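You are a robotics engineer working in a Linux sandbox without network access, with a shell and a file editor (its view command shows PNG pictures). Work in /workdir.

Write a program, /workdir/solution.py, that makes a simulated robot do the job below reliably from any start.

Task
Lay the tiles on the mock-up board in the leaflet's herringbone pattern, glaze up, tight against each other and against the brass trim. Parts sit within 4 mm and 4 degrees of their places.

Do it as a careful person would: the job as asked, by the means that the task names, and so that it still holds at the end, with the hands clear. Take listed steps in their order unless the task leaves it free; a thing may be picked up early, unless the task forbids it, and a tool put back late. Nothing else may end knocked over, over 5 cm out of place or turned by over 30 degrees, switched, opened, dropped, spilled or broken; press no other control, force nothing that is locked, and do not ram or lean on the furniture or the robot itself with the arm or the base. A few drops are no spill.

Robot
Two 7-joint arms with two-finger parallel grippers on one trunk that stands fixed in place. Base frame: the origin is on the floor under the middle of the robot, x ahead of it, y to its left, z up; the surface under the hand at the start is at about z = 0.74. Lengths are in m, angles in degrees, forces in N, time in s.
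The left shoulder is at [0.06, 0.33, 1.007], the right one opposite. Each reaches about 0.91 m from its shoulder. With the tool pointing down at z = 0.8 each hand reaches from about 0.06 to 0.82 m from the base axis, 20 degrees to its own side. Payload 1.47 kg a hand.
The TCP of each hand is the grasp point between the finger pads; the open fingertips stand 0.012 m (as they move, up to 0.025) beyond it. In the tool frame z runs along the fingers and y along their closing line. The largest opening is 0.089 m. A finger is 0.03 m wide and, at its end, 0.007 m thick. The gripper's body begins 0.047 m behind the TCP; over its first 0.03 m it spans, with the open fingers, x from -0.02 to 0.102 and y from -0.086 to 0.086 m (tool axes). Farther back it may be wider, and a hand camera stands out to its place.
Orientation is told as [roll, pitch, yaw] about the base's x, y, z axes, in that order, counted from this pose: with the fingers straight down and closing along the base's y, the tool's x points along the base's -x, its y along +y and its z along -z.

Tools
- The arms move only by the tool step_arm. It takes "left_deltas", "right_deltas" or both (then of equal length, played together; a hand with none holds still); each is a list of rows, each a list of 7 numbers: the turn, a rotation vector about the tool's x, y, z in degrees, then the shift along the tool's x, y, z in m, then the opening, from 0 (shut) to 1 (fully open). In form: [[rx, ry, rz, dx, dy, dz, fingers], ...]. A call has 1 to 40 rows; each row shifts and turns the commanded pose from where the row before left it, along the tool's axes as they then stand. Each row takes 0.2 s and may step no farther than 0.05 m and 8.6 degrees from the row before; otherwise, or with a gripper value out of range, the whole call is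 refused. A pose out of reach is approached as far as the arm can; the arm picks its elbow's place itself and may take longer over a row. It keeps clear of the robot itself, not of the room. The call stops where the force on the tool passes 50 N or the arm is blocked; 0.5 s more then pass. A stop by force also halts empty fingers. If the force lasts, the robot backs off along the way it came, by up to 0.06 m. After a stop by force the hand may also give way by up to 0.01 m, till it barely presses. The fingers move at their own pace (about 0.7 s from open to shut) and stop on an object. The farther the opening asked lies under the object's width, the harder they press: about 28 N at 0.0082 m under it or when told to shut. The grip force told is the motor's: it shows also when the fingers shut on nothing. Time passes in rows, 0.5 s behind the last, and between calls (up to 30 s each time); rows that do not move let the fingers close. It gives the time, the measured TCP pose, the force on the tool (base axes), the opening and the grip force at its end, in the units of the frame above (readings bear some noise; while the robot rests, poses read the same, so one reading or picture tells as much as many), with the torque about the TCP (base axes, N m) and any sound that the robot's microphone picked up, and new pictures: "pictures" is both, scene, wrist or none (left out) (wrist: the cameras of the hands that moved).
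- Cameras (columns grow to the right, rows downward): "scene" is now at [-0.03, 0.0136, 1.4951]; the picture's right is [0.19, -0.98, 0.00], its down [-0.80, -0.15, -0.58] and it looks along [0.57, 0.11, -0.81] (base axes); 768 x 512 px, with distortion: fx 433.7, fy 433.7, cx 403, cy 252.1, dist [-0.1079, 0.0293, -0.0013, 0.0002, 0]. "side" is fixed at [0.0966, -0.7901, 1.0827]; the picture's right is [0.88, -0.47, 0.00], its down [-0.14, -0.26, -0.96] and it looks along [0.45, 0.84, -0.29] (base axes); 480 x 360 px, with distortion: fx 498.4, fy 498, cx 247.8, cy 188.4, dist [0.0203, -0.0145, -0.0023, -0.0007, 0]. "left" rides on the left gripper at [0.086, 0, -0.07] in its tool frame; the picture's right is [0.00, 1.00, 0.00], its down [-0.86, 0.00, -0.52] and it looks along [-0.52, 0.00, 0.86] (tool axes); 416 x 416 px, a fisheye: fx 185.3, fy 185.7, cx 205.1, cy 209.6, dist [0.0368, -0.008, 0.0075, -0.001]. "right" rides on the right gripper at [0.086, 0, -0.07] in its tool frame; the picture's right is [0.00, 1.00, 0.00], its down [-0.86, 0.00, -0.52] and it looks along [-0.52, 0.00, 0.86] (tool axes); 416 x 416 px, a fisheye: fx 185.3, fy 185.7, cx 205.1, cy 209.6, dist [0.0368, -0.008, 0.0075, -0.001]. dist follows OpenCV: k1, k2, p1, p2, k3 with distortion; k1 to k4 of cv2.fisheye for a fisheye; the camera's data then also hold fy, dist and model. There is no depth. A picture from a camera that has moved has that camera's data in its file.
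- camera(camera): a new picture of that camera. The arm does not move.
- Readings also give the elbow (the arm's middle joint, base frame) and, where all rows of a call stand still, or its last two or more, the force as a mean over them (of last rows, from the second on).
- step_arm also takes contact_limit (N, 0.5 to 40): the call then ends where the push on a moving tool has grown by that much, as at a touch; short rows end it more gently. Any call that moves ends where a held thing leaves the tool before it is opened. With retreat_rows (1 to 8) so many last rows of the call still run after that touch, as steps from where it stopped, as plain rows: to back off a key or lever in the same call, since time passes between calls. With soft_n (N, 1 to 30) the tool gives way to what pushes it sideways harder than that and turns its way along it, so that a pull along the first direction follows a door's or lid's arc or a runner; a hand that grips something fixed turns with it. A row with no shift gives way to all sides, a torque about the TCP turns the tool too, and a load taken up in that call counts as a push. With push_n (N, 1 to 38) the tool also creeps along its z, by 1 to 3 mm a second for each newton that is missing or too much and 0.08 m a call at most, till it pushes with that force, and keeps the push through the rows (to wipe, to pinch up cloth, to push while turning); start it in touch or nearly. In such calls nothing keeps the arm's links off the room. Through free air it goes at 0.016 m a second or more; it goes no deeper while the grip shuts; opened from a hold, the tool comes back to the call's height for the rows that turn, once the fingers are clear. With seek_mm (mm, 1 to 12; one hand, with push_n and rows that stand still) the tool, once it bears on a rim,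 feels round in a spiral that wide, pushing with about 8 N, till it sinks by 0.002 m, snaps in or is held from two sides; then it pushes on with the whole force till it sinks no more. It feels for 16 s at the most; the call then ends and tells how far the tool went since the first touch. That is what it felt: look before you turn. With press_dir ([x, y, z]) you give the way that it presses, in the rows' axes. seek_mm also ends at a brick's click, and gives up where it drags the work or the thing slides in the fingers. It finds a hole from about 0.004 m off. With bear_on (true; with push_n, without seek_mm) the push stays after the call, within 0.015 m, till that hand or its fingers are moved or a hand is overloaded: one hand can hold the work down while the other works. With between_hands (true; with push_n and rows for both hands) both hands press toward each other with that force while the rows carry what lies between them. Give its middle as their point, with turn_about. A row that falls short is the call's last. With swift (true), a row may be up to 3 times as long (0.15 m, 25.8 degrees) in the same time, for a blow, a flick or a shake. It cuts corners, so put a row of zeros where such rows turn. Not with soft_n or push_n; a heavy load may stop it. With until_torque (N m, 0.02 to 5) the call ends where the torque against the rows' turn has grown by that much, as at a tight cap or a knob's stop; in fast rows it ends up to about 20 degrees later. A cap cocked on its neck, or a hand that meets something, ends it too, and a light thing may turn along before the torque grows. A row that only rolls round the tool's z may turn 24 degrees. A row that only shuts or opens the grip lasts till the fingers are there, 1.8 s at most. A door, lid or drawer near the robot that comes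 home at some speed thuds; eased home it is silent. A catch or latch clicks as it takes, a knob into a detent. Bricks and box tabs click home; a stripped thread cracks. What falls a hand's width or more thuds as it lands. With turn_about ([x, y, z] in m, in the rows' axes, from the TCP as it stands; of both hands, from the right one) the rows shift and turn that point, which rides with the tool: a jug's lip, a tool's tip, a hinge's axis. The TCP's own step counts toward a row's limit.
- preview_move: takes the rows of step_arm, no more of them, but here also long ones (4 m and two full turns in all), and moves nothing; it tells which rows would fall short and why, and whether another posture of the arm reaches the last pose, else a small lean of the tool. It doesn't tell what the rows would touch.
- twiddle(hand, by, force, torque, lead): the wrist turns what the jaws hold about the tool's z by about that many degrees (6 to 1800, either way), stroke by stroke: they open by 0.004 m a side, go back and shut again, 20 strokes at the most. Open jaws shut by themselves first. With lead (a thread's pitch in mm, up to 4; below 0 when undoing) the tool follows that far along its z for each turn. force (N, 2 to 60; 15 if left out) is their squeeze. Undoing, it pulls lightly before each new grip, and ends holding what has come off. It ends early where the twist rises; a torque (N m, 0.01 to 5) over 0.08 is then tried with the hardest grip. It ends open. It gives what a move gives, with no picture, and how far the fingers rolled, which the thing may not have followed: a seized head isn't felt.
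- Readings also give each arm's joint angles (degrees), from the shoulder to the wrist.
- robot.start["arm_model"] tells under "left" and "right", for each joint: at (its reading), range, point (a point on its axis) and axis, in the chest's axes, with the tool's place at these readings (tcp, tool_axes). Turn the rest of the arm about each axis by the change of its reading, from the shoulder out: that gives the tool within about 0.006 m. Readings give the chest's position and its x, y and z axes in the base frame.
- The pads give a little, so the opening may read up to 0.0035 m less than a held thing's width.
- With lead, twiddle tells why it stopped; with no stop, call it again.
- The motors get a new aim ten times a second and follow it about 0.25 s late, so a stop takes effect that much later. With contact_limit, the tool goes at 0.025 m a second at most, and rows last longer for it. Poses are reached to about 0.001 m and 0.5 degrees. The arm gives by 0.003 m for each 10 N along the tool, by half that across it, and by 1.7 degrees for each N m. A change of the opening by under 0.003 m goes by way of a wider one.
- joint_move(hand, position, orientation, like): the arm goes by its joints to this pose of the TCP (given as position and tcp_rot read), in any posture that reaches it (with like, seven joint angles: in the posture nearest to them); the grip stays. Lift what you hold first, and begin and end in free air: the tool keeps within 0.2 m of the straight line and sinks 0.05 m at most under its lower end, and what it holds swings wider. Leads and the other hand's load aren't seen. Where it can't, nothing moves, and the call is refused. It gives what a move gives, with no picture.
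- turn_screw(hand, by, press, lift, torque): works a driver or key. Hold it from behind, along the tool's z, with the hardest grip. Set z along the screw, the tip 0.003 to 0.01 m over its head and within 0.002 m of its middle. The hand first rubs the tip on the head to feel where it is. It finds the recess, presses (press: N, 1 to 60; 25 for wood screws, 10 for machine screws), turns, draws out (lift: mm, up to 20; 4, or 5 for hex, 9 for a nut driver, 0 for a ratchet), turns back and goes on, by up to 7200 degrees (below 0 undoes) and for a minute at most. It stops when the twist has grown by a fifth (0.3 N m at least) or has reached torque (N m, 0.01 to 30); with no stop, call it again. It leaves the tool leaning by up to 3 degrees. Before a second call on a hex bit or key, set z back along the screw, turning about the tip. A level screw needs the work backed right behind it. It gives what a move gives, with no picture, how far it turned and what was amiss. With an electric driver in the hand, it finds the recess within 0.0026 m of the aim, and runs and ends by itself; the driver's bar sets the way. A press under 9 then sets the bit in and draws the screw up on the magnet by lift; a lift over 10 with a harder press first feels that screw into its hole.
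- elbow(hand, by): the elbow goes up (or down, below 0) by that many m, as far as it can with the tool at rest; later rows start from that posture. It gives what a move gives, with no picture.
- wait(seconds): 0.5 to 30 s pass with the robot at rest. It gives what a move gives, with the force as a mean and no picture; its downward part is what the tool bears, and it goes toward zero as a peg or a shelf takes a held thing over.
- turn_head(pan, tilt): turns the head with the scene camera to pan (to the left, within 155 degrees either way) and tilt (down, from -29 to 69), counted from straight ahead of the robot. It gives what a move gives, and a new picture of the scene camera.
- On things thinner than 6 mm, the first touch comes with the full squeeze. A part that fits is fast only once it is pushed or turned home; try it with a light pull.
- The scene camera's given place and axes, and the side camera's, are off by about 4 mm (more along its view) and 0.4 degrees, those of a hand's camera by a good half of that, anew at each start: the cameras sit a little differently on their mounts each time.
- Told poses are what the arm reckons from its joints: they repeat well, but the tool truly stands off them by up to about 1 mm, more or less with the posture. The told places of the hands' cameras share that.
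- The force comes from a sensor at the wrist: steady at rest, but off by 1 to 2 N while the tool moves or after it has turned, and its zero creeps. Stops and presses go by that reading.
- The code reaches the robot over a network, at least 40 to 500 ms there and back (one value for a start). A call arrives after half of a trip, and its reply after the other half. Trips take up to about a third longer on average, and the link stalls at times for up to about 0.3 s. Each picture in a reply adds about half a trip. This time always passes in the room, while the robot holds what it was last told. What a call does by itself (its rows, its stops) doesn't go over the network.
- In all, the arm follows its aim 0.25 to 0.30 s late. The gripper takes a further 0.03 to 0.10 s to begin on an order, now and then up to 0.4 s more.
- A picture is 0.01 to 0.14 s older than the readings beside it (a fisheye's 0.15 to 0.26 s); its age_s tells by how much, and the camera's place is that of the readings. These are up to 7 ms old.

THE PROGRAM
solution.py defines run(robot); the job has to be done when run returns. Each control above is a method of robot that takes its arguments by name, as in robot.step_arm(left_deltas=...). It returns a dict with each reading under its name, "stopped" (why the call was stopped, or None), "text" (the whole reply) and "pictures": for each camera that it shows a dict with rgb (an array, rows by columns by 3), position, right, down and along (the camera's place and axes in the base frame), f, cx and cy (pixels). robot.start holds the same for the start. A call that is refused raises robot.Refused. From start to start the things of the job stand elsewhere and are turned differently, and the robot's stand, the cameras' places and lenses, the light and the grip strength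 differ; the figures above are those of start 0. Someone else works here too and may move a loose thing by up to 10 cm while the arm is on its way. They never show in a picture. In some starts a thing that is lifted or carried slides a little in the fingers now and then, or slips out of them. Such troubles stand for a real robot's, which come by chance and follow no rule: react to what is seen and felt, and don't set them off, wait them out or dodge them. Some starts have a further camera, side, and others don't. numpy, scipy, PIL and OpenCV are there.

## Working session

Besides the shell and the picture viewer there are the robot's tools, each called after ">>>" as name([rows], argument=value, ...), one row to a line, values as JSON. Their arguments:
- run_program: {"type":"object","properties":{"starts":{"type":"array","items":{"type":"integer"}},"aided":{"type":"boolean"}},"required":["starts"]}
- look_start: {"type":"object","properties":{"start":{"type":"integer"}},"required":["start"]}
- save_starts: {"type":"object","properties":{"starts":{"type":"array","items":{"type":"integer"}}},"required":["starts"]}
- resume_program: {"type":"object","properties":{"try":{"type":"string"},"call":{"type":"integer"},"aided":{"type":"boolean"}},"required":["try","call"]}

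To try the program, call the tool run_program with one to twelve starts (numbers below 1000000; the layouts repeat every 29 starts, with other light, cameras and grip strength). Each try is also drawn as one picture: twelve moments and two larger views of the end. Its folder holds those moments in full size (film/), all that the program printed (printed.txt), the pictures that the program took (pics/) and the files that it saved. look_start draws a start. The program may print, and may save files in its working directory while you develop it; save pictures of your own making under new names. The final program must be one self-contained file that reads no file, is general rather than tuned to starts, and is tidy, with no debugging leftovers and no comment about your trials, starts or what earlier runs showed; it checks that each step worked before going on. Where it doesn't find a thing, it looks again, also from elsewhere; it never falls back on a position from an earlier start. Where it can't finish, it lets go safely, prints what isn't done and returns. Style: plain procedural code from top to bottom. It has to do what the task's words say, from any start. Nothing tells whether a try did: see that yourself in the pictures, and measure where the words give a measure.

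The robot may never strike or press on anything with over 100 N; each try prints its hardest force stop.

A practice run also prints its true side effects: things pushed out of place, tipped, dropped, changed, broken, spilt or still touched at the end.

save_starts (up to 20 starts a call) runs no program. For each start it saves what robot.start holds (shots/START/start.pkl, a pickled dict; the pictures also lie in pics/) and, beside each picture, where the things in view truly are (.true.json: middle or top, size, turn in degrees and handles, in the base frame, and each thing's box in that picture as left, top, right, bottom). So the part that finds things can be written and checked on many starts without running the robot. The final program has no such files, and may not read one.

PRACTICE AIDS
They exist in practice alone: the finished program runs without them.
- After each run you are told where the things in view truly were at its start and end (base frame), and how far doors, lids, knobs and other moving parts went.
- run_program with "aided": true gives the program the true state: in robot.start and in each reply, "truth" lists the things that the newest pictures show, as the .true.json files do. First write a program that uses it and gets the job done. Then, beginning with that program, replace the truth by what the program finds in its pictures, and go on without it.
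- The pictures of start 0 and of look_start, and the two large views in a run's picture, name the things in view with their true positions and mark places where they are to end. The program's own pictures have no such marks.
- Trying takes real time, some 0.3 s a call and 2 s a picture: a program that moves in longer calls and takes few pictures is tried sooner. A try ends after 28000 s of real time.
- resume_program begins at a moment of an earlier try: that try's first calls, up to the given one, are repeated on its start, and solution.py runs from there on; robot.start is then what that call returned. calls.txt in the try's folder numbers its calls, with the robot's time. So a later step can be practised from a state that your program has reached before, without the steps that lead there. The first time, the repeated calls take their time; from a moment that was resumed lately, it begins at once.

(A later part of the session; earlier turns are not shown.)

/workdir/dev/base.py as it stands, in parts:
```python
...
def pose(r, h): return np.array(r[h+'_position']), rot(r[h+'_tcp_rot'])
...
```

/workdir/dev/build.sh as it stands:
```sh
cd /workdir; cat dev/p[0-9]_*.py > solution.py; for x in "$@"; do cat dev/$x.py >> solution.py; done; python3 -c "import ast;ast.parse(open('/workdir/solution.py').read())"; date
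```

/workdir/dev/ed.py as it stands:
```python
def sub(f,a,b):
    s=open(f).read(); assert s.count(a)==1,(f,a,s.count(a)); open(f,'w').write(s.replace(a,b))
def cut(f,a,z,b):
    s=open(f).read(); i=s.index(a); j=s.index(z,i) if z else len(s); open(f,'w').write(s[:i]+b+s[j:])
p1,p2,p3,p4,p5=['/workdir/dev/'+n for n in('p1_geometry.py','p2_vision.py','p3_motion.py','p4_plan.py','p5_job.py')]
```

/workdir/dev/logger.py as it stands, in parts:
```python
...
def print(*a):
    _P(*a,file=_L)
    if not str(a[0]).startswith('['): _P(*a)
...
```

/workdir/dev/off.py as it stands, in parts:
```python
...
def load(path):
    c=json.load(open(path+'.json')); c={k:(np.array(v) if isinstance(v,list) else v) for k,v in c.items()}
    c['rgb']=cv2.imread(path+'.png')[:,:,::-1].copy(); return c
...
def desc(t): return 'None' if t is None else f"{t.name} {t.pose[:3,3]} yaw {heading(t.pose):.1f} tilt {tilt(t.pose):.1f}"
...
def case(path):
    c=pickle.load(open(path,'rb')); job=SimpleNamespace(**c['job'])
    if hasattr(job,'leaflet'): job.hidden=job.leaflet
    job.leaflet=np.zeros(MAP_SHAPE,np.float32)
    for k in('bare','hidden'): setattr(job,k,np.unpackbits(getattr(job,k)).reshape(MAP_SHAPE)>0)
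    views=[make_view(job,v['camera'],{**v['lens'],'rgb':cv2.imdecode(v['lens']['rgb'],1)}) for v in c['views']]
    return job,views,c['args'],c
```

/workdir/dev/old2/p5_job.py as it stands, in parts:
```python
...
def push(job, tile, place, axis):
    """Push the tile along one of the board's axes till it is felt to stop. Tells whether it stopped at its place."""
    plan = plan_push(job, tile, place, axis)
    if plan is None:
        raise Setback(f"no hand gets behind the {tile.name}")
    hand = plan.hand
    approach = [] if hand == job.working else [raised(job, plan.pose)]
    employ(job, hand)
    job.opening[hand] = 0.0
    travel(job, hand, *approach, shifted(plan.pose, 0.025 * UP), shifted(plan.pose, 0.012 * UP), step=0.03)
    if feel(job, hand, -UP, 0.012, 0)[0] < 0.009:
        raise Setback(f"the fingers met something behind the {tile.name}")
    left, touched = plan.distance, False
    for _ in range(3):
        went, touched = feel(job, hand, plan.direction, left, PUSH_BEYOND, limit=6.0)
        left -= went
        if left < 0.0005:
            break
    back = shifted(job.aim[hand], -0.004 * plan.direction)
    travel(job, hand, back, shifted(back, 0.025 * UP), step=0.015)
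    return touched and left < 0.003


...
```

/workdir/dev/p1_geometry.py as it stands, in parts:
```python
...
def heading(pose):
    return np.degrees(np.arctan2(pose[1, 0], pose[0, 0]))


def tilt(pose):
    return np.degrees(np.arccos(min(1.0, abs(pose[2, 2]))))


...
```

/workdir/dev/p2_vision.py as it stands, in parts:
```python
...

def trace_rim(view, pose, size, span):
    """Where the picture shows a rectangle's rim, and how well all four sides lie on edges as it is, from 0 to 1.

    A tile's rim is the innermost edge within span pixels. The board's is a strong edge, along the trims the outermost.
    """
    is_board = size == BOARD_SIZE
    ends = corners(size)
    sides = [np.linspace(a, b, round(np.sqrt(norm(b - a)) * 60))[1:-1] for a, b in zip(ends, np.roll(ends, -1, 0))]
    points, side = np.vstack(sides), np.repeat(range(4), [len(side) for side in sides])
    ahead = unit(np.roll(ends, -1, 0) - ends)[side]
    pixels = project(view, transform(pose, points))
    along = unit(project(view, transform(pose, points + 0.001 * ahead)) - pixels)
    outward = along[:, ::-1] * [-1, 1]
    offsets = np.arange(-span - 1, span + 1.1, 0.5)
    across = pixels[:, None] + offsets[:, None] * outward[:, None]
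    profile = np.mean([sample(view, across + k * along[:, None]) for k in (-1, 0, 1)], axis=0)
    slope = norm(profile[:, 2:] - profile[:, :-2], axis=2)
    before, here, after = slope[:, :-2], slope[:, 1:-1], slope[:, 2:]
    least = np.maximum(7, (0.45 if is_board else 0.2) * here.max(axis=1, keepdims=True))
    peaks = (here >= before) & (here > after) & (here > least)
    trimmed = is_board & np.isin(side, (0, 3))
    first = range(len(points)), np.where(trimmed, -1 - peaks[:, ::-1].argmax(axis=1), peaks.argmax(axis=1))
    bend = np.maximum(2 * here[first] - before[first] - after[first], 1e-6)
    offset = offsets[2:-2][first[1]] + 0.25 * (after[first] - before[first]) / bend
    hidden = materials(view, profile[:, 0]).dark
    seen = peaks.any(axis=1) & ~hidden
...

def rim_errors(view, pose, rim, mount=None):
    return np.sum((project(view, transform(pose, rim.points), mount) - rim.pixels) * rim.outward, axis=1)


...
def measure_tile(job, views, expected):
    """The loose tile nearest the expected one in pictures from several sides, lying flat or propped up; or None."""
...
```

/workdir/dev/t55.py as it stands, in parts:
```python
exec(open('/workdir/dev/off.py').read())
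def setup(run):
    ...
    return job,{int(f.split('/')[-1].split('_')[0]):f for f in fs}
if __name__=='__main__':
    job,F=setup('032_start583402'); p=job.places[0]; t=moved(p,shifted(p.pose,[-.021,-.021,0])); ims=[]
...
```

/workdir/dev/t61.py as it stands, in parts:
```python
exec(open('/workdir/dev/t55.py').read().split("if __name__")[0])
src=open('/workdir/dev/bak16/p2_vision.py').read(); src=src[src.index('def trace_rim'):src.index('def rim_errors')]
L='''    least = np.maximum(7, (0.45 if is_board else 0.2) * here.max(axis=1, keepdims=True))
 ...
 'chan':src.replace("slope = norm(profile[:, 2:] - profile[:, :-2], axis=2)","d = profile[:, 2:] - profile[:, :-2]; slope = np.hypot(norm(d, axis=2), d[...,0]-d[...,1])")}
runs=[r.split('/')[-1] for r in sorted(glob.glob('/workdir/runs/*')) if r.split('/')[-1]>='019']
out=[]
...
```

```bash
cd /workdir; python3 dev/t55.py | cut -c1-200; cat > /tmp/e.py <<'E'
exec(open('dev/ed.py').read())
sub(p2,'''    slope = norm(profile[:, 2:] - profile[:, :-2], axis=2)
''','''    change = profile[:, 2:] - profile[:, :-2]
    slope = np.hypot(norm(change, axis=2), change @ [1, -1, 0])  # green on grey may differ by its hue alone
''')
E
python3 /tmp/e.py; python3 dev/t55.py | cut -c1-200
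cat > dev/t63.py <<'E'
exec(open('/workdir/dev/t55.py').read().split("if __name__")[0])
def part(f): s=open(f).read(); return s[s.index('def trace_rim'):s.index('def rim_errors')]
runs=[r.split('/')[-1] for r in sorted(glob.glob('/workdir/runs/*')) if r.split('/')[-1][:3] in('027','028','032')]
D=[]
for run in runs[int(sys.argv[1])::2]:
    B=[]
    for f in('/workdir/dev/bak16/p2_vision.py','/workdir/dev/p2_vision.py'):
        exec(part(f)); job,F=setup(run); c=job.board[:2,3]; B.append([*(c-[0.61+0.05*round((c[0]-.61)/.05),0.05*round(c[1]/.05)])*1e3,heading(job.board)])
    D.append(B)
D=np.array(D); print('rms',np.sqrt((D**2).mean(0)).ravel(),'max',abs(D).max(0).ravel())
E
(OMP_NUM_THREADS=1 python3 dev/t63.py 0 & OMP_NUM_THREADS=1 python3 dev/t63.py 1; wait); (OMP_NUM_THREADS=1 python3 dev/t52.py new 0 & OMP_NUM_THREADS=1 python3 dev/t52.py new 1; wait); grep -l "case(" dev/t*.py; ls runs/*/*.pkl | wc -l
```

```text
37 0.57 True [ 0.3834 -0.925   0.    ] [ 0.2  0.3 -0.3 -0.2 -0.9  0.3  1.2  1.8  0.9 -2.  -2.  -1.   0.1  1. ]
38 0.39 True [ 1.3601 -0.6387  0.    ] [ 1.1  0.8 -0.   0.5 -1.4 -1.6  0.   0.   0.5  0.4  0.3  1.6]
39 0.43 True [ 0.071  -0.5855  0.    ] [ 0.5 -1.4  0.7  0.2 -1.  -0.7  0.1 -0.1 -0.1  0.1]
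41 0.87 True [ 0.6341 -1.3897  0.    ] [ 0.3 -0.1 -0.7  0.3  0.1  0.1  0.3  1.4  0.4 -0.1 -0.3 -0.2  0.6  0.5  0.1]
46 0.54 True [-0.3886 -2.1338  0.    ] [ 0.1  1.   3.1 -0.2  0.   1.2 -0.4  0.5 -0.1 -0.3 -0.3  0.2]
None 0.4218140021600646 green half tile [0.6644 0.2037 0.7688] yaw 0.6 tilt 2.3
37 0.62 True [ 0.2637 -1.0367  0.    ] [ 0.2  0.3 -0.4 -0.5 -0.1  0.3  0.9  1.1 -1.5 -1.9 -2.1  1.1  0.1  0.7  0.1]
38 0.88 True [ 0.1058 -0.8259  0.    ] [ 0.5  0.4 -0.1  0.4 -0.1 -0.5  1.1  1.4  0.4  0.3  0.1  0.9  0.8  0.6  0.6]
39 0.87 True [ 0.1022 -0.8277  0.    ] [ 0.3  0.3  0.1  0.6 -0.6  2.3 -0.3  0.8  1.4 -0.3 -0.2  0.  -0.2  0.1  0.1]
41 0.92 True [ 0.5448 -1.3453  0.    ] [ 0.2 -0.1 -0.7  0.4  0.1  0.2  0.2  1.5  0.4 -0.  -0.3 -0.3  0.3  0.2  0.1]
46 0.87 True [-0.1766 -2.1726  0.    ] [-0.2 -0.2  0.2  0.9  0.2  0.4 -0.4  1.5  1.6  1.9  0.1 -0.2 -0.1  0.   0.5]
green half tile [0.6643 0.2036 0.768 ] yaw 0.5 tilt 0.0 0.8687280035863969 green half tile [0.6644 0.2036 0.7683] yaw 0.6 tilt 1.8
rms [0.4735 0.5194 0.0935 0.4741 0.5209 0.0932] max [0.9828 1.0928 0.2176 0.9793 1.0984 0.2173]
rms [0.5157 0.6006 0.1284 0.5155 0.6018 0.1288] max [1.069  1.0743 0.2619 1.0693 1.0732 0.2624]
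new board stock laid-shown hover seated review handboard
new (0, 0) [ 5 75 75 61 43 75 10]
new (150, 0.06) [ 5 75 75 60 40 75 10]
new (100, -0.1) [ 5 75 75 60 42 75 10]
new (100, 0.1) [ 5 75 75 59 43 75 10]
new (130, 0.1) [ 5 75 75 60 42 75 10]
new board stock laid-shown hover seated review handboard
new (0, 0) [ 5 75 75 61 43 75 10]
new (26, 0) [ 5 75 75 61 42 75 10]
new (150, 0) [ 5 75 75 59 39 75 10]
new (170, 0) [ 5 75 75 54 28 75 10]
new (150, -0.06) [ 5 75 75 59 39 75 10]
dev/t15.py
dev/t16.py
dev/t20.py
dev/t21.py
dev/t27.py
dev/t30.py
dev/t33.py
dev/t35.py
dev/t36.py
1429
```

```bash
cd /workdir; ls runs/*/*.pkl | sed 's/.*\///; s/[0-9]\+//g' | sort | uniq -c; cat dev/logger.py; head -30 dev/t33.py
```

```text
   1429 case.pkl


# ======== development logging ========
import time as _time, pickle as _pk
_N=[0]; MOST_SECONDS=2100
_P=print
_L=open('log.txt','w',buffering=1)
def print(*a):
    _P(*a,file=_L)
    if not str(a[0]).startswith('['): _P(*a)
def _d(t): return 'None' if t is None else f"{t.name} {np.round(t.pose[:3,3],4).tolist()} yaw {heading(t.pose):.1f} tilt {tilt(t.pose):.1f}"
def _truth(job,t):
    T=job.reply.get('truth')
    if not T or t is None: return ''
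    b=min(T,key=lambda b:norm(np.array(b['centre'])-t.pose[:3,3]+[0,0,.005]))
    return f" | true {b['name'][:7]} d={np.round((t.pose[:3,3]-.005*t.pose[:3,2]-b['centre'])*1e3,1).tolist()} yaw {b['yaw']} tilt {b['tilt']}"
def _wrap(name,post,pre=None):
    f=globals()[name]
    def g(*a,**k):
        if pre: pre(*a,**k)
        t=_time.process_time(); r=f(*a,**k); s=post(r,*a,**k)
        if s is not None: print(f"[{a[0].reply['time_s'] if hasattr(a[0],'reply') else ''}] {name}: {s}"+(f" cpu {_time.process_time()-t:.1f}" if _time.process_time()-t>2 else ''))
        return r
    g.__name__=name
    globals()[name]=g
def _dump(kind):
    def f(job,views,*a):
        if kind=='confirm_tile' and trace_rim(views,a[0].pose,a[0].face,3).agreement>0.75: return
        _N[0]+=1
        J={k:v for k,v in vars(job).items() if k not in('robot','reply','bare','leaflet','hidden')}
        J['bare']=np.packbits(job.bare); J['hidden']=np.packbits(job.hidden)
        vs=[dict(camera=v.camera,lens={**v.lens,'rgb':cv2.imencode('.png',v.lens['rgb'])[1]}) for v in (views if isinstance(views,list) else [views])]
        _pk.dump(dict(kind=kind,job=J,views=vs,args=a,truth=job.reply.get('truth'),t=job.reply['time_s']),open(f'case{_N[0]:03d}.pkl','wb'))
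    return f
def _play(r,job,hand,poses,**o):
    R=job.reply; e=(measured_pose(job,hand)[:3,3]-poses[-1][:3,3])*1e3
    x=[f'{k}: {v}' for k,v in R.items() if k not in job.robot.start and not any(w in k for w in('allow','mean','stopped in'))]
    st=(R['stopped'] or ''); st='touch' if 'as much as was asked' in st else st
    return f"   {hand[0]} n={len(poses)} {R[hand+'_position']} e={np.round(e,1).tolist()} F={R[hand+'_contact_force']} w={R[hand+'_gripper_width']} f={R[hand+'_finger_force']} q={np.round(R[hand+'_joint angles']).astype(int).tolist()} {np.round(list(vars(wrist(job,hand,poses[-1])).values()),2).tolist()} {'PIC' if o.get('pictures') else ''} {st} {' NOTE '+str(x) if x else ''}"
_wrap('play',_play)
for _n in('measure_tile','confirm_tile'): _wrap(_n,lambda r,job,v,e:f"#{_N[0]} "+_d(r)+_truth(job,r)+(f" a={support(job,v if isinstance(v,list) else [v],r):.2f} off {apart(r.pose,e.pose)*1e3:.0f}" if r else '')+(f" gap {np.round(misfit(job,r,job.places[job.laid])[0]*1e3,1).tolist()}" if r is not None and job.laid<15 and apart(r.pose,job.places[job.laid].pose)<.08 else ''),_dump(_n))
_wrap('laid_tile',lambda r,job,vs,p:'None' if r is None else f"{p.name} gap {np.round(misfit(job,r,p)[0][:2]*1e3,1).tolist()} {misfit(job,r,p)[1]:.1f} a={support(job,vs,r):.2f}"+_truth(job,r),lambda job,vs,p:p is job.places[0] and _dump('laid')(job,vs,p))
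_wrap('feel',lambda r,job,hand,d,dist,*a,**k:f"  dir {np.round(d,1).tolist()} left {(dist-r[0])*1e3:.1f} {r[1]}")
_wrap('calibrate',lambda r,job,s,f:f"{len(s)} {np.round(job.board[:3,3],4)} {heading(job.board):.2f} "+str({c:np.round(m[:3,3]*1e3,1).tolist() for c,m in job.mounts.items()}))
_wrap('take_stock',lambda r,job,*a:f"laid {job.laid} loose {len(job.loose)} strays {[_d(t) for t in strays(job)]}"+(' COUNT '+str([_d(t) for t in job.loose]) if sorted(t.name for t in job.loose)!=sorted(t.name for t in job.places[job.laid:]) else ''))
_wrap('choose',lambda r,job,p:'None' if r is None else f"{_d(r[0])} {'ASIDE' if r[1] is None else ''}")
for _n in('carry','drag','turn_over'): _wrap(_n,lambda *a:None,lambda job,t,p:print(f"[{job.reply['time_s']}] {p.action.__name__}: {p.hand} lean {tilt(p.pose):.0f} open {p.opening} spot {np.round(p.spot[:3,3],3)} cost {p.cost:.1f}"))
_wrap('plan_push',lambda r,*a:'None' if r is None else f"  {r.hand} lean {tilt(r.pose):.0f} dist {r.distance:.3f}")
_wrap('fit_rectangle',lambda r,view,pose,size,spans,free=(0,1,5):f"in hand {np.round((inv(pose)@r[0])[:3,3]*1e3,1)} {angle_between(pose,r[0]):.1f} deg, agree {r[1]:.2f}" if tuple(free)==(0,2,4) else None)
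exec(open('dev/off.py').read())
import os
job,views,args,c=case('runs/013_start80/case025.pkl')
F=sorted(glob.glob('runs/013_start80/pics/*_scene.png'),key=lambda f:int(os.path.basename(f).split('_')[0]))
f=F[18]; print(f); v=V(job,f[:-4]); chart_table(job,v)
M=spot_tiles(job,v,job.board[:3,3],1.4)
K=[]
for sc,t in M:
    if all(overlap(t,o)<=.3 for o in K): K.append(t); print(round(float(sc),2),desc(t))
im=draw(v,K,2)
for h in HANDS:
    for P in (job.shoulder[h],): cv2.circle(im,tuple(np.int32(project(v,P)*2).tolist()),8,(0,255,255),2)
cv2.imwrite('pics/z.png',im)
```

```bash
cd /workdir; cat > dev/t64.py <<'E'
exec(open('/workdir/dev/off.py').read())
def part(f): s=open(f).read(); return s[s.index('def trace_rim'):s.index('def rim_errors')]
n=d=0; t0=time.time()
for f in sorted(glob.glob('/workdir/runs/*/case*.pkl'),reverse=True)[int(sys.argv[1])::2]:
    if time.time()-t0>520: print('stopped at',f); break
    try:
        if pickle.load(open(f,'rb'))['kind']!='measure_tile': continue
        job,views,args,c=case(f); R=[]
        if len(views)<3: continue
        for s in('/workdir/dev/bak16/p2_vision.py','/workdir/dev/p2_vision.py'):
            exec(part(s)); R.append(measure_tile(job,views,args[0]))
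    except Exception as e: continue
    n+=1; a,b=R
    if (a is None)!=(b is None) or (a is not None and (norm(a.pose[:3,3]-b.pose[:3,3])>.002 or abs(tilt(a.pose)-tilt(b.pose))>3)):
        d+=1; t=a or b; tr=min(c['truth'],key=lambda x:norm(np.array(x['centre'])-t.pose[:3,3])) if c['truth'] else None
        print(f[14:],'| old',desc(a),'| new',desc(b),'| true',tr and (tr['name'],tr['centre'],tr['tilt']),flush=True)
print(n,'cases',d,'differ')
E
(OMP_NUM_THREADS=1 python3 dev/t64.py 0 & OMP_NUM_THREADS=1 python3 dev/t64.py 1; wait)
```

```text
014_start81/case035.pkl | old green half tile [0.5402 0.0769 0.7726] yaw -2.4 tilt 14.9 | new green half tile [0.539  0.0766 0.7689] yaw -2.6 tilt 17.8 | true ('green half tile', [0.543, 0.077, 0.763], 0)
017_start81/case002.pkl | old green half tile [0.5397 0.0761 0.772 ] yaw -0.5 tilt 15.3 | new green half tile [0.5367 0.076  0.7713] yaw 88.6 tilt 15.2 | true ('green half tile', [0.545, 0.077, 0.763], 0)
011_start28/case033.pkl | old green tile [0.5868 0.1312 0.7731] yaw 4.9 tilt 15.4 | new green tile [0.5866 0.1314 0.7739] yaw 4.8 tilt 12.4 | true ('green backsplash tile', [0.586, 0.131, 0.769], 12)
012_start72/case032.pkl | old white tile [0.6375 0.1964 0.7589] yaw 0.4 tilt 23.2 | new white tile [0.6373 0.1955 0.7614] yaw 178.2 tilt 20.5 | true ('white backsplash tile', [0.639, 0.195, 0.755], 24)
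011_start19/case031.pkl | old green tile [ 0.6857 -0.2183  0.7588] yaw 94.2 tilt 12.0 | new green tile [ 0.6836 -0.2184  0.7588] yaw 95.1 tilt 12.0 | true ('green backsplash tile', [0.684, -0.216, 0.755], 11)
56 cases 3 differ
stopped at /workdir/runs/011_start28/case014.pkl
75 cases 2 differ
```

```bash
cd /workdir; bash dev/build.sh; awk 'length>120{print FILENAME": "FNR}' solution.py; python3 -m pyflakes solution.py 2>&1 | head; diff dev/bak16/solution.py solution.py; md5sum solution.py
```

```text
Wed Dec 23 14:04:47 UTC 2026
python3.13: No module named pyflakes
297c297,298
<     slope = norm(profile[:, 2:] - profile[:, :-2], axis=2)
---
>     change = profile[:, 2:] - profile[:, :-2]
>     slope = np.hypot(norm(change, axis=2), change @ [1, -1, 0])  # green on grey may differ by its hue alone
458c459
<     """Whether the picture has bare table or board where the tile was."""
---
>     """Whether the picture has bare table or board where the tile was, or green where glare passed for a tile."""
461c462,463
<     return np.mean(seen.table | (seen.pale & ~glaze["white"] & ~seen.biscuit)) > 0.4
---
>     bare = seen.table | (seen.pale & ~glaze["white"] & ~seen.biscuit)
>     return bare.mean() > 0.4 or (tile.colour != "green" and glaze["green"].mean() > 0.75)
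531c533,536
<     """Bring the list of loose tiles up to date with a picture from afar, with no more of a kind than are to be laid."""
---
>     """Bring the list of loose tiles up to date with a picture from afar, with no more of a kind than are to be laid.
> 
>     A tile that has not moved keeps its pose, which may be from close by.
>     """
539c544,545
<             fresh.append(moved(tile, fit_rectangle([view], tile.pose, tile.face, (2,))[0]))
---
>             tile = moved(tile, fit_rectangle([view], tile.pose, tile.face, (2,))[0])
>             fresh.append(next((old for old in same if old.size == tile.size and overlap(tile, old) > 0.88), tile))
939,943c945,946
< def plan_drag(job, tile, heights):
<     """A way to draw a tile by its top to where it can be gripped, if it is too far, hemmed in or propped up."""
<     presses = pressing_options(job, tile, heights)
<     if not presses:
<         return None
---
> def free_shifts(job, tile, heights, step):
>     """How the tile can slide without meeting anything, shortest first: distance, direction and the ground's height."""
946d948
<     sweep = gripper_points(DRAG_OPENING, DRAG_OPENING)
951c953
<         for distance in np.arange(0.01, 0.22, 0.01):
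---
>         for distance in np.arange(step, 0.22, step):
957c959,974
<     for distance, direction, level in sorted(shifts, key=lambda shift: shift[0]):
---
>     return sorted(shifts, key=lambda shift: shift[0])
> 
> 
> def is_handy(job, tile, heights):
>     """Whether the tile is near enough and lies free enough to be gripped."""
>     near = min(norm((tile.pose[:3, 3] - job.shoulder[hand])[:2]) for hand in HANDS) < 0.8
>     return near and bool(grip_options(job, tile, heights))
> 
> 
> def plan_drag(job, tile, heights, will_do=is_handy, step=0.01):
>     """A way to draw a tile that is too far, hemmed in or propped up by its top to a spot that will do; or None."""
>     presses = pressing_options(job, tile, heights)
>     if not presses:
>         return None
>     sweep = gripper_points(DRAG_OPENING, DRAG_OPENING)
>     for distance, direction, level in free_shifts(job, tile, heights, step):
960,962c977,978
<         near = min(norm((short.pose[:3, 3] - job.shoulder[hand])[:2]) for hand in HANDS) < 0.8
<         if not (near and distance > 0.025 and rests_free(heights, there, 0.008) and grip_options(job, short, heights)
<                 and grip_options(job, there, heights)):
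---
>         if not (distance > 0.025 and rests_free(heights, there, 0.008)
>                 and will_do(job, short, heights) and will_do(job, there, heights)):
1011,1012c1027,1031
< def plan_for(job, tile, place):
<     """The next thing to do with a tile that is to go to the place, or out of the way; None if there is no way."""
---
> def plan_for(job, tile, place, roundabout=False):
>     """The next thing to do with a tile that is to go to the place, or out of the way; None if there is no way.
> 
>     With roundabout, this may be the first of two drags, as round a corner of the board.
>     """
1023c1042,1043
<             or plan_set_aside(job, tile, heights, grips, spots) or plan_drag(job, tile, heights))
---
>             or plan_set_aside(job, tile, heights, grips, spots) or plan_drag(job, tile, heights)
>             or (plan_drag(job, tile, heights, will_do=plan_drag, step=0.03) if roundabout else None))
1052c1072
<     return None
---
>     return next(((tile, place) for tile in wanted if plan_for(job, tile, place, roundabout=True)), None)
1252c1272
<         plan = plan_for(job, tile, place)
---
>         plan = plan_for(job, tile, place, roundabout=True)
1351c1371,1376
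<     """Look from elsewhere for a tile to go on with: with the head turned, then with the hands' cameras."""
---
>     """Look anew for a tile to go on with: closely at what lies astray, then with the head turned and the hands."""
>     for tile in strays(job):
>         job.at_work_on = tile
>         inspect(job, views_from_above(job, tile.pose[:3, 3], twists=(0,))[0], tile)
>     job.at_work_on = None
>     park(job)
1438a1464,1465
>     elif job.laid == len(PATTERN):
>         print("Not done: all tiles were laid, but the last look did not show them all tight in their places.")
a0e668a4fce398feba16ea7e8dbecb3b  solution.py
```

>>> run_program(starts=[470958,583402])

```text
start 470958: the program ran to its end; ended at 910 s after 353 calls; force stops 0; side effects: none; picture: runs/033_start470958/film.png
truly, at the start (base frame, m): green half tile middle [0.688, -0.384, 0.745], turned -144.0 degrees; white backsplash tile middle [0.784, 0.148, 0.745], turned -92.0 degrees; white backsplash tile middle [0.751, -0.264, 0.745], turned 92.0 degrees; white half tile middle [0.402, -0.197, 0.745], turned -92.0 degrees; green half tile middle [0.741, 0.272, 0.745], turned -97.0 degrees; green backsplash tile middle [0.343, 0.436, 0.745], turned -153.0 degrees; green backsplash tile middle [0.64, -0.254, 0.745], turned -103.0 degrees; green backsplash tile middle [0.334, 0.216, 0.745], turned -176.0 degrees; green half tile middle [0.689, 0.455, 0.745], turned -88.0 degrees; white half tile middle [0.466, -0.468, 0.745], turned -44.0 degrees; white backsplash tile middle [0.535, -0.272, 0.745], turned -48.0 degrees; white backsplash tile middle [0.79, 0.391, 0.745], turned 59.0 degrees; white backsplash tile middle [0.497, 0.323, 0.745], turned -57.0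 degrees; green half tile middle [0.361, -0.313, 0.745], turned 25.0 degrees; green backsplash tile middle [0.637, 0.296, 0.745], turned -78.0 degrees
truly, at the end (base frame, m): green half tile middle [0.685, -0.074, 0.763], turned -90.0 degrees; white backsplash tile middle [0.536, 0.001, 0.763], turned -90.0 degrees; white backsplash tile middle [0.636, 0.1, 0.763], turned 90.0 degrees; white half tile middle [0.586, 0.125, 0.763], turned -90.0 degrees; green half tile middle [0.685, 0.125, 0.763], turned -90.0 degrees; green backsplash tile middle [0.561, -0.124, 0.763], turned -180.0 degrees; green backsplash tile middle [0.611, 0.026, 0.763], turned 180.0 degrees; green backsplash tile middle [0.66, -0.024, 0.763], turned -180.0 degrees; green half tile middle [0.536, 0.125, 0.763], turned -90.0 degrees; white half tile middle [0.685, -0.123, 0.763], turned 0.0 degrees; white backsplash tile middle [0.636, -0.099, 0.763], turned -90.0 degrees; white backsplash tile middle [0.585, -0.049, 0.763], turned 90.0 degrees; white backsplash tile middle [0.685, 0.051, 0.763], turned -90.0 degrees; green half tile middle [0.535, -0.073, 0.763], turned 0.0 degrees; green backsplash tile middle [0.561, 0.076, 0.763], turned 0.0 degrees
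All 15 tiles are laid and checked.

start 583402: the program ran to its end; ended at 912 s after 354 calls; force stops 0; side effects: none; picture: runs/033_start583402/film.png
truly, at the start (base frame, m): green half tile middle [0.602, -0.298, 0.745], turned -14.0 degrees; white backsplash tile middle [0.672, 0.356, 0.745], turned -96.0 degrees; white backsplash tile middle [0.765, -0.108, 0.745], turned -136.0 degrees; white half tile middle [0.324, -0.101, 0.745], turned 78.0 degrees; green half tile middle [0.755, 0.329, 0.745], turned 127.0 degrees; green backsplash tile middle [0.443, 0.515, 0.745], turned -79.0 degrees; green backsplash tile middle [0.658, -0.167, 0.745], turned -98.0 degrees; green backsplash tile middle [0.391, 0.283, 0.745], turned 66.0 degrees; green half tile middle [0.597, 0.489, 0.745], turned -180.0 degrees; white half tile middle [0.428, -0.201, 0.745], turned -130.0 degrees; white backsplash tile middle [0.533, -0.178, 0.745], turned -136.0 degrees; white backsplash tile middle [0.754, 0.503, 0.745], turned 70.0 degrees; white backsplash tile middle [0.495, 0.352, 0.745], turned -74.0 degrees; green half tile middle [0.339, -0.193, 0.745], turned -152.0 degrees; green backsplash tile middle [0.662, 0.502, 0.745], turned -90.0 degrees
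truly, at the end (base frame, m): green half tile middle [0.685, 0.026, 0.763], turned 0.0 degrees; white backsplash tile middle [0.685, 0.151, 0.763], turned -90.0 degrees; white backsplash tile middle [0.536, 0.101, 0.763], turned -90.0 degrees; white half tile middle [0.685, -0.023, 0.763], turned 90.0 degrees; green half tile middle [0.685, 0.226, 0.763], turned 90.0 degrees; green backsplash tile middle [0.56, -0.023, 0.763], turned 180.0 degrees; green backsplash tile middle [0.611, 0.126, 0.763], turned 180.0 degrees; green backsplash tile middle [0.561, 0.176, 0.763], turned 180.0 degrees; green half tile middle [0.536, 0.226, 0.763], turned 180.0 degrees; white half tile middle [0.586, 0.226, 0.763], turned -90.0 degrees; white backsplash tile middle [0.636, 0.001, 0.763], turned -90.0 degrees; white backsplash tile middle [0.585, 0.052, 0.763], turned 90.0 degrees; white backsplash tile middle [0.636, 0.201, 0.763], turned -90.0 degrees; green half tile middle [0.535, 0.027, 0.763], turned 180.0 degrees; green backsplash tile middle [0.66, 0.076, 0.763], turned 0.0 degrees
All 15 tiles are laid and checked.
```

```bash
cd /workdir; mkdir -p dev/bak17; cp dev/p[0-9]_*.py solution.py dev/bak17/; python3 -c "
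import numpy as np
r=np.random.default_rng(7); L=list(r.permutation(29))+[470958%29]; N=[int(29*r.integers(100,34000)+x) for x in L]; print(N[:10]);print(N[10:20]);print(N[20:])"
```

```text
[975143, 461264, 214556, 833696, 160412, 845869, 605108, 115655, 46108, 440150]
[37973, 142042, 509090, 956761, 461226, 797682, 904546, 812436, 621485, 436833]
[508328, 264674, 491381, 375868, 246235, 979361, 14492, 98435, 192049, 955548]
```

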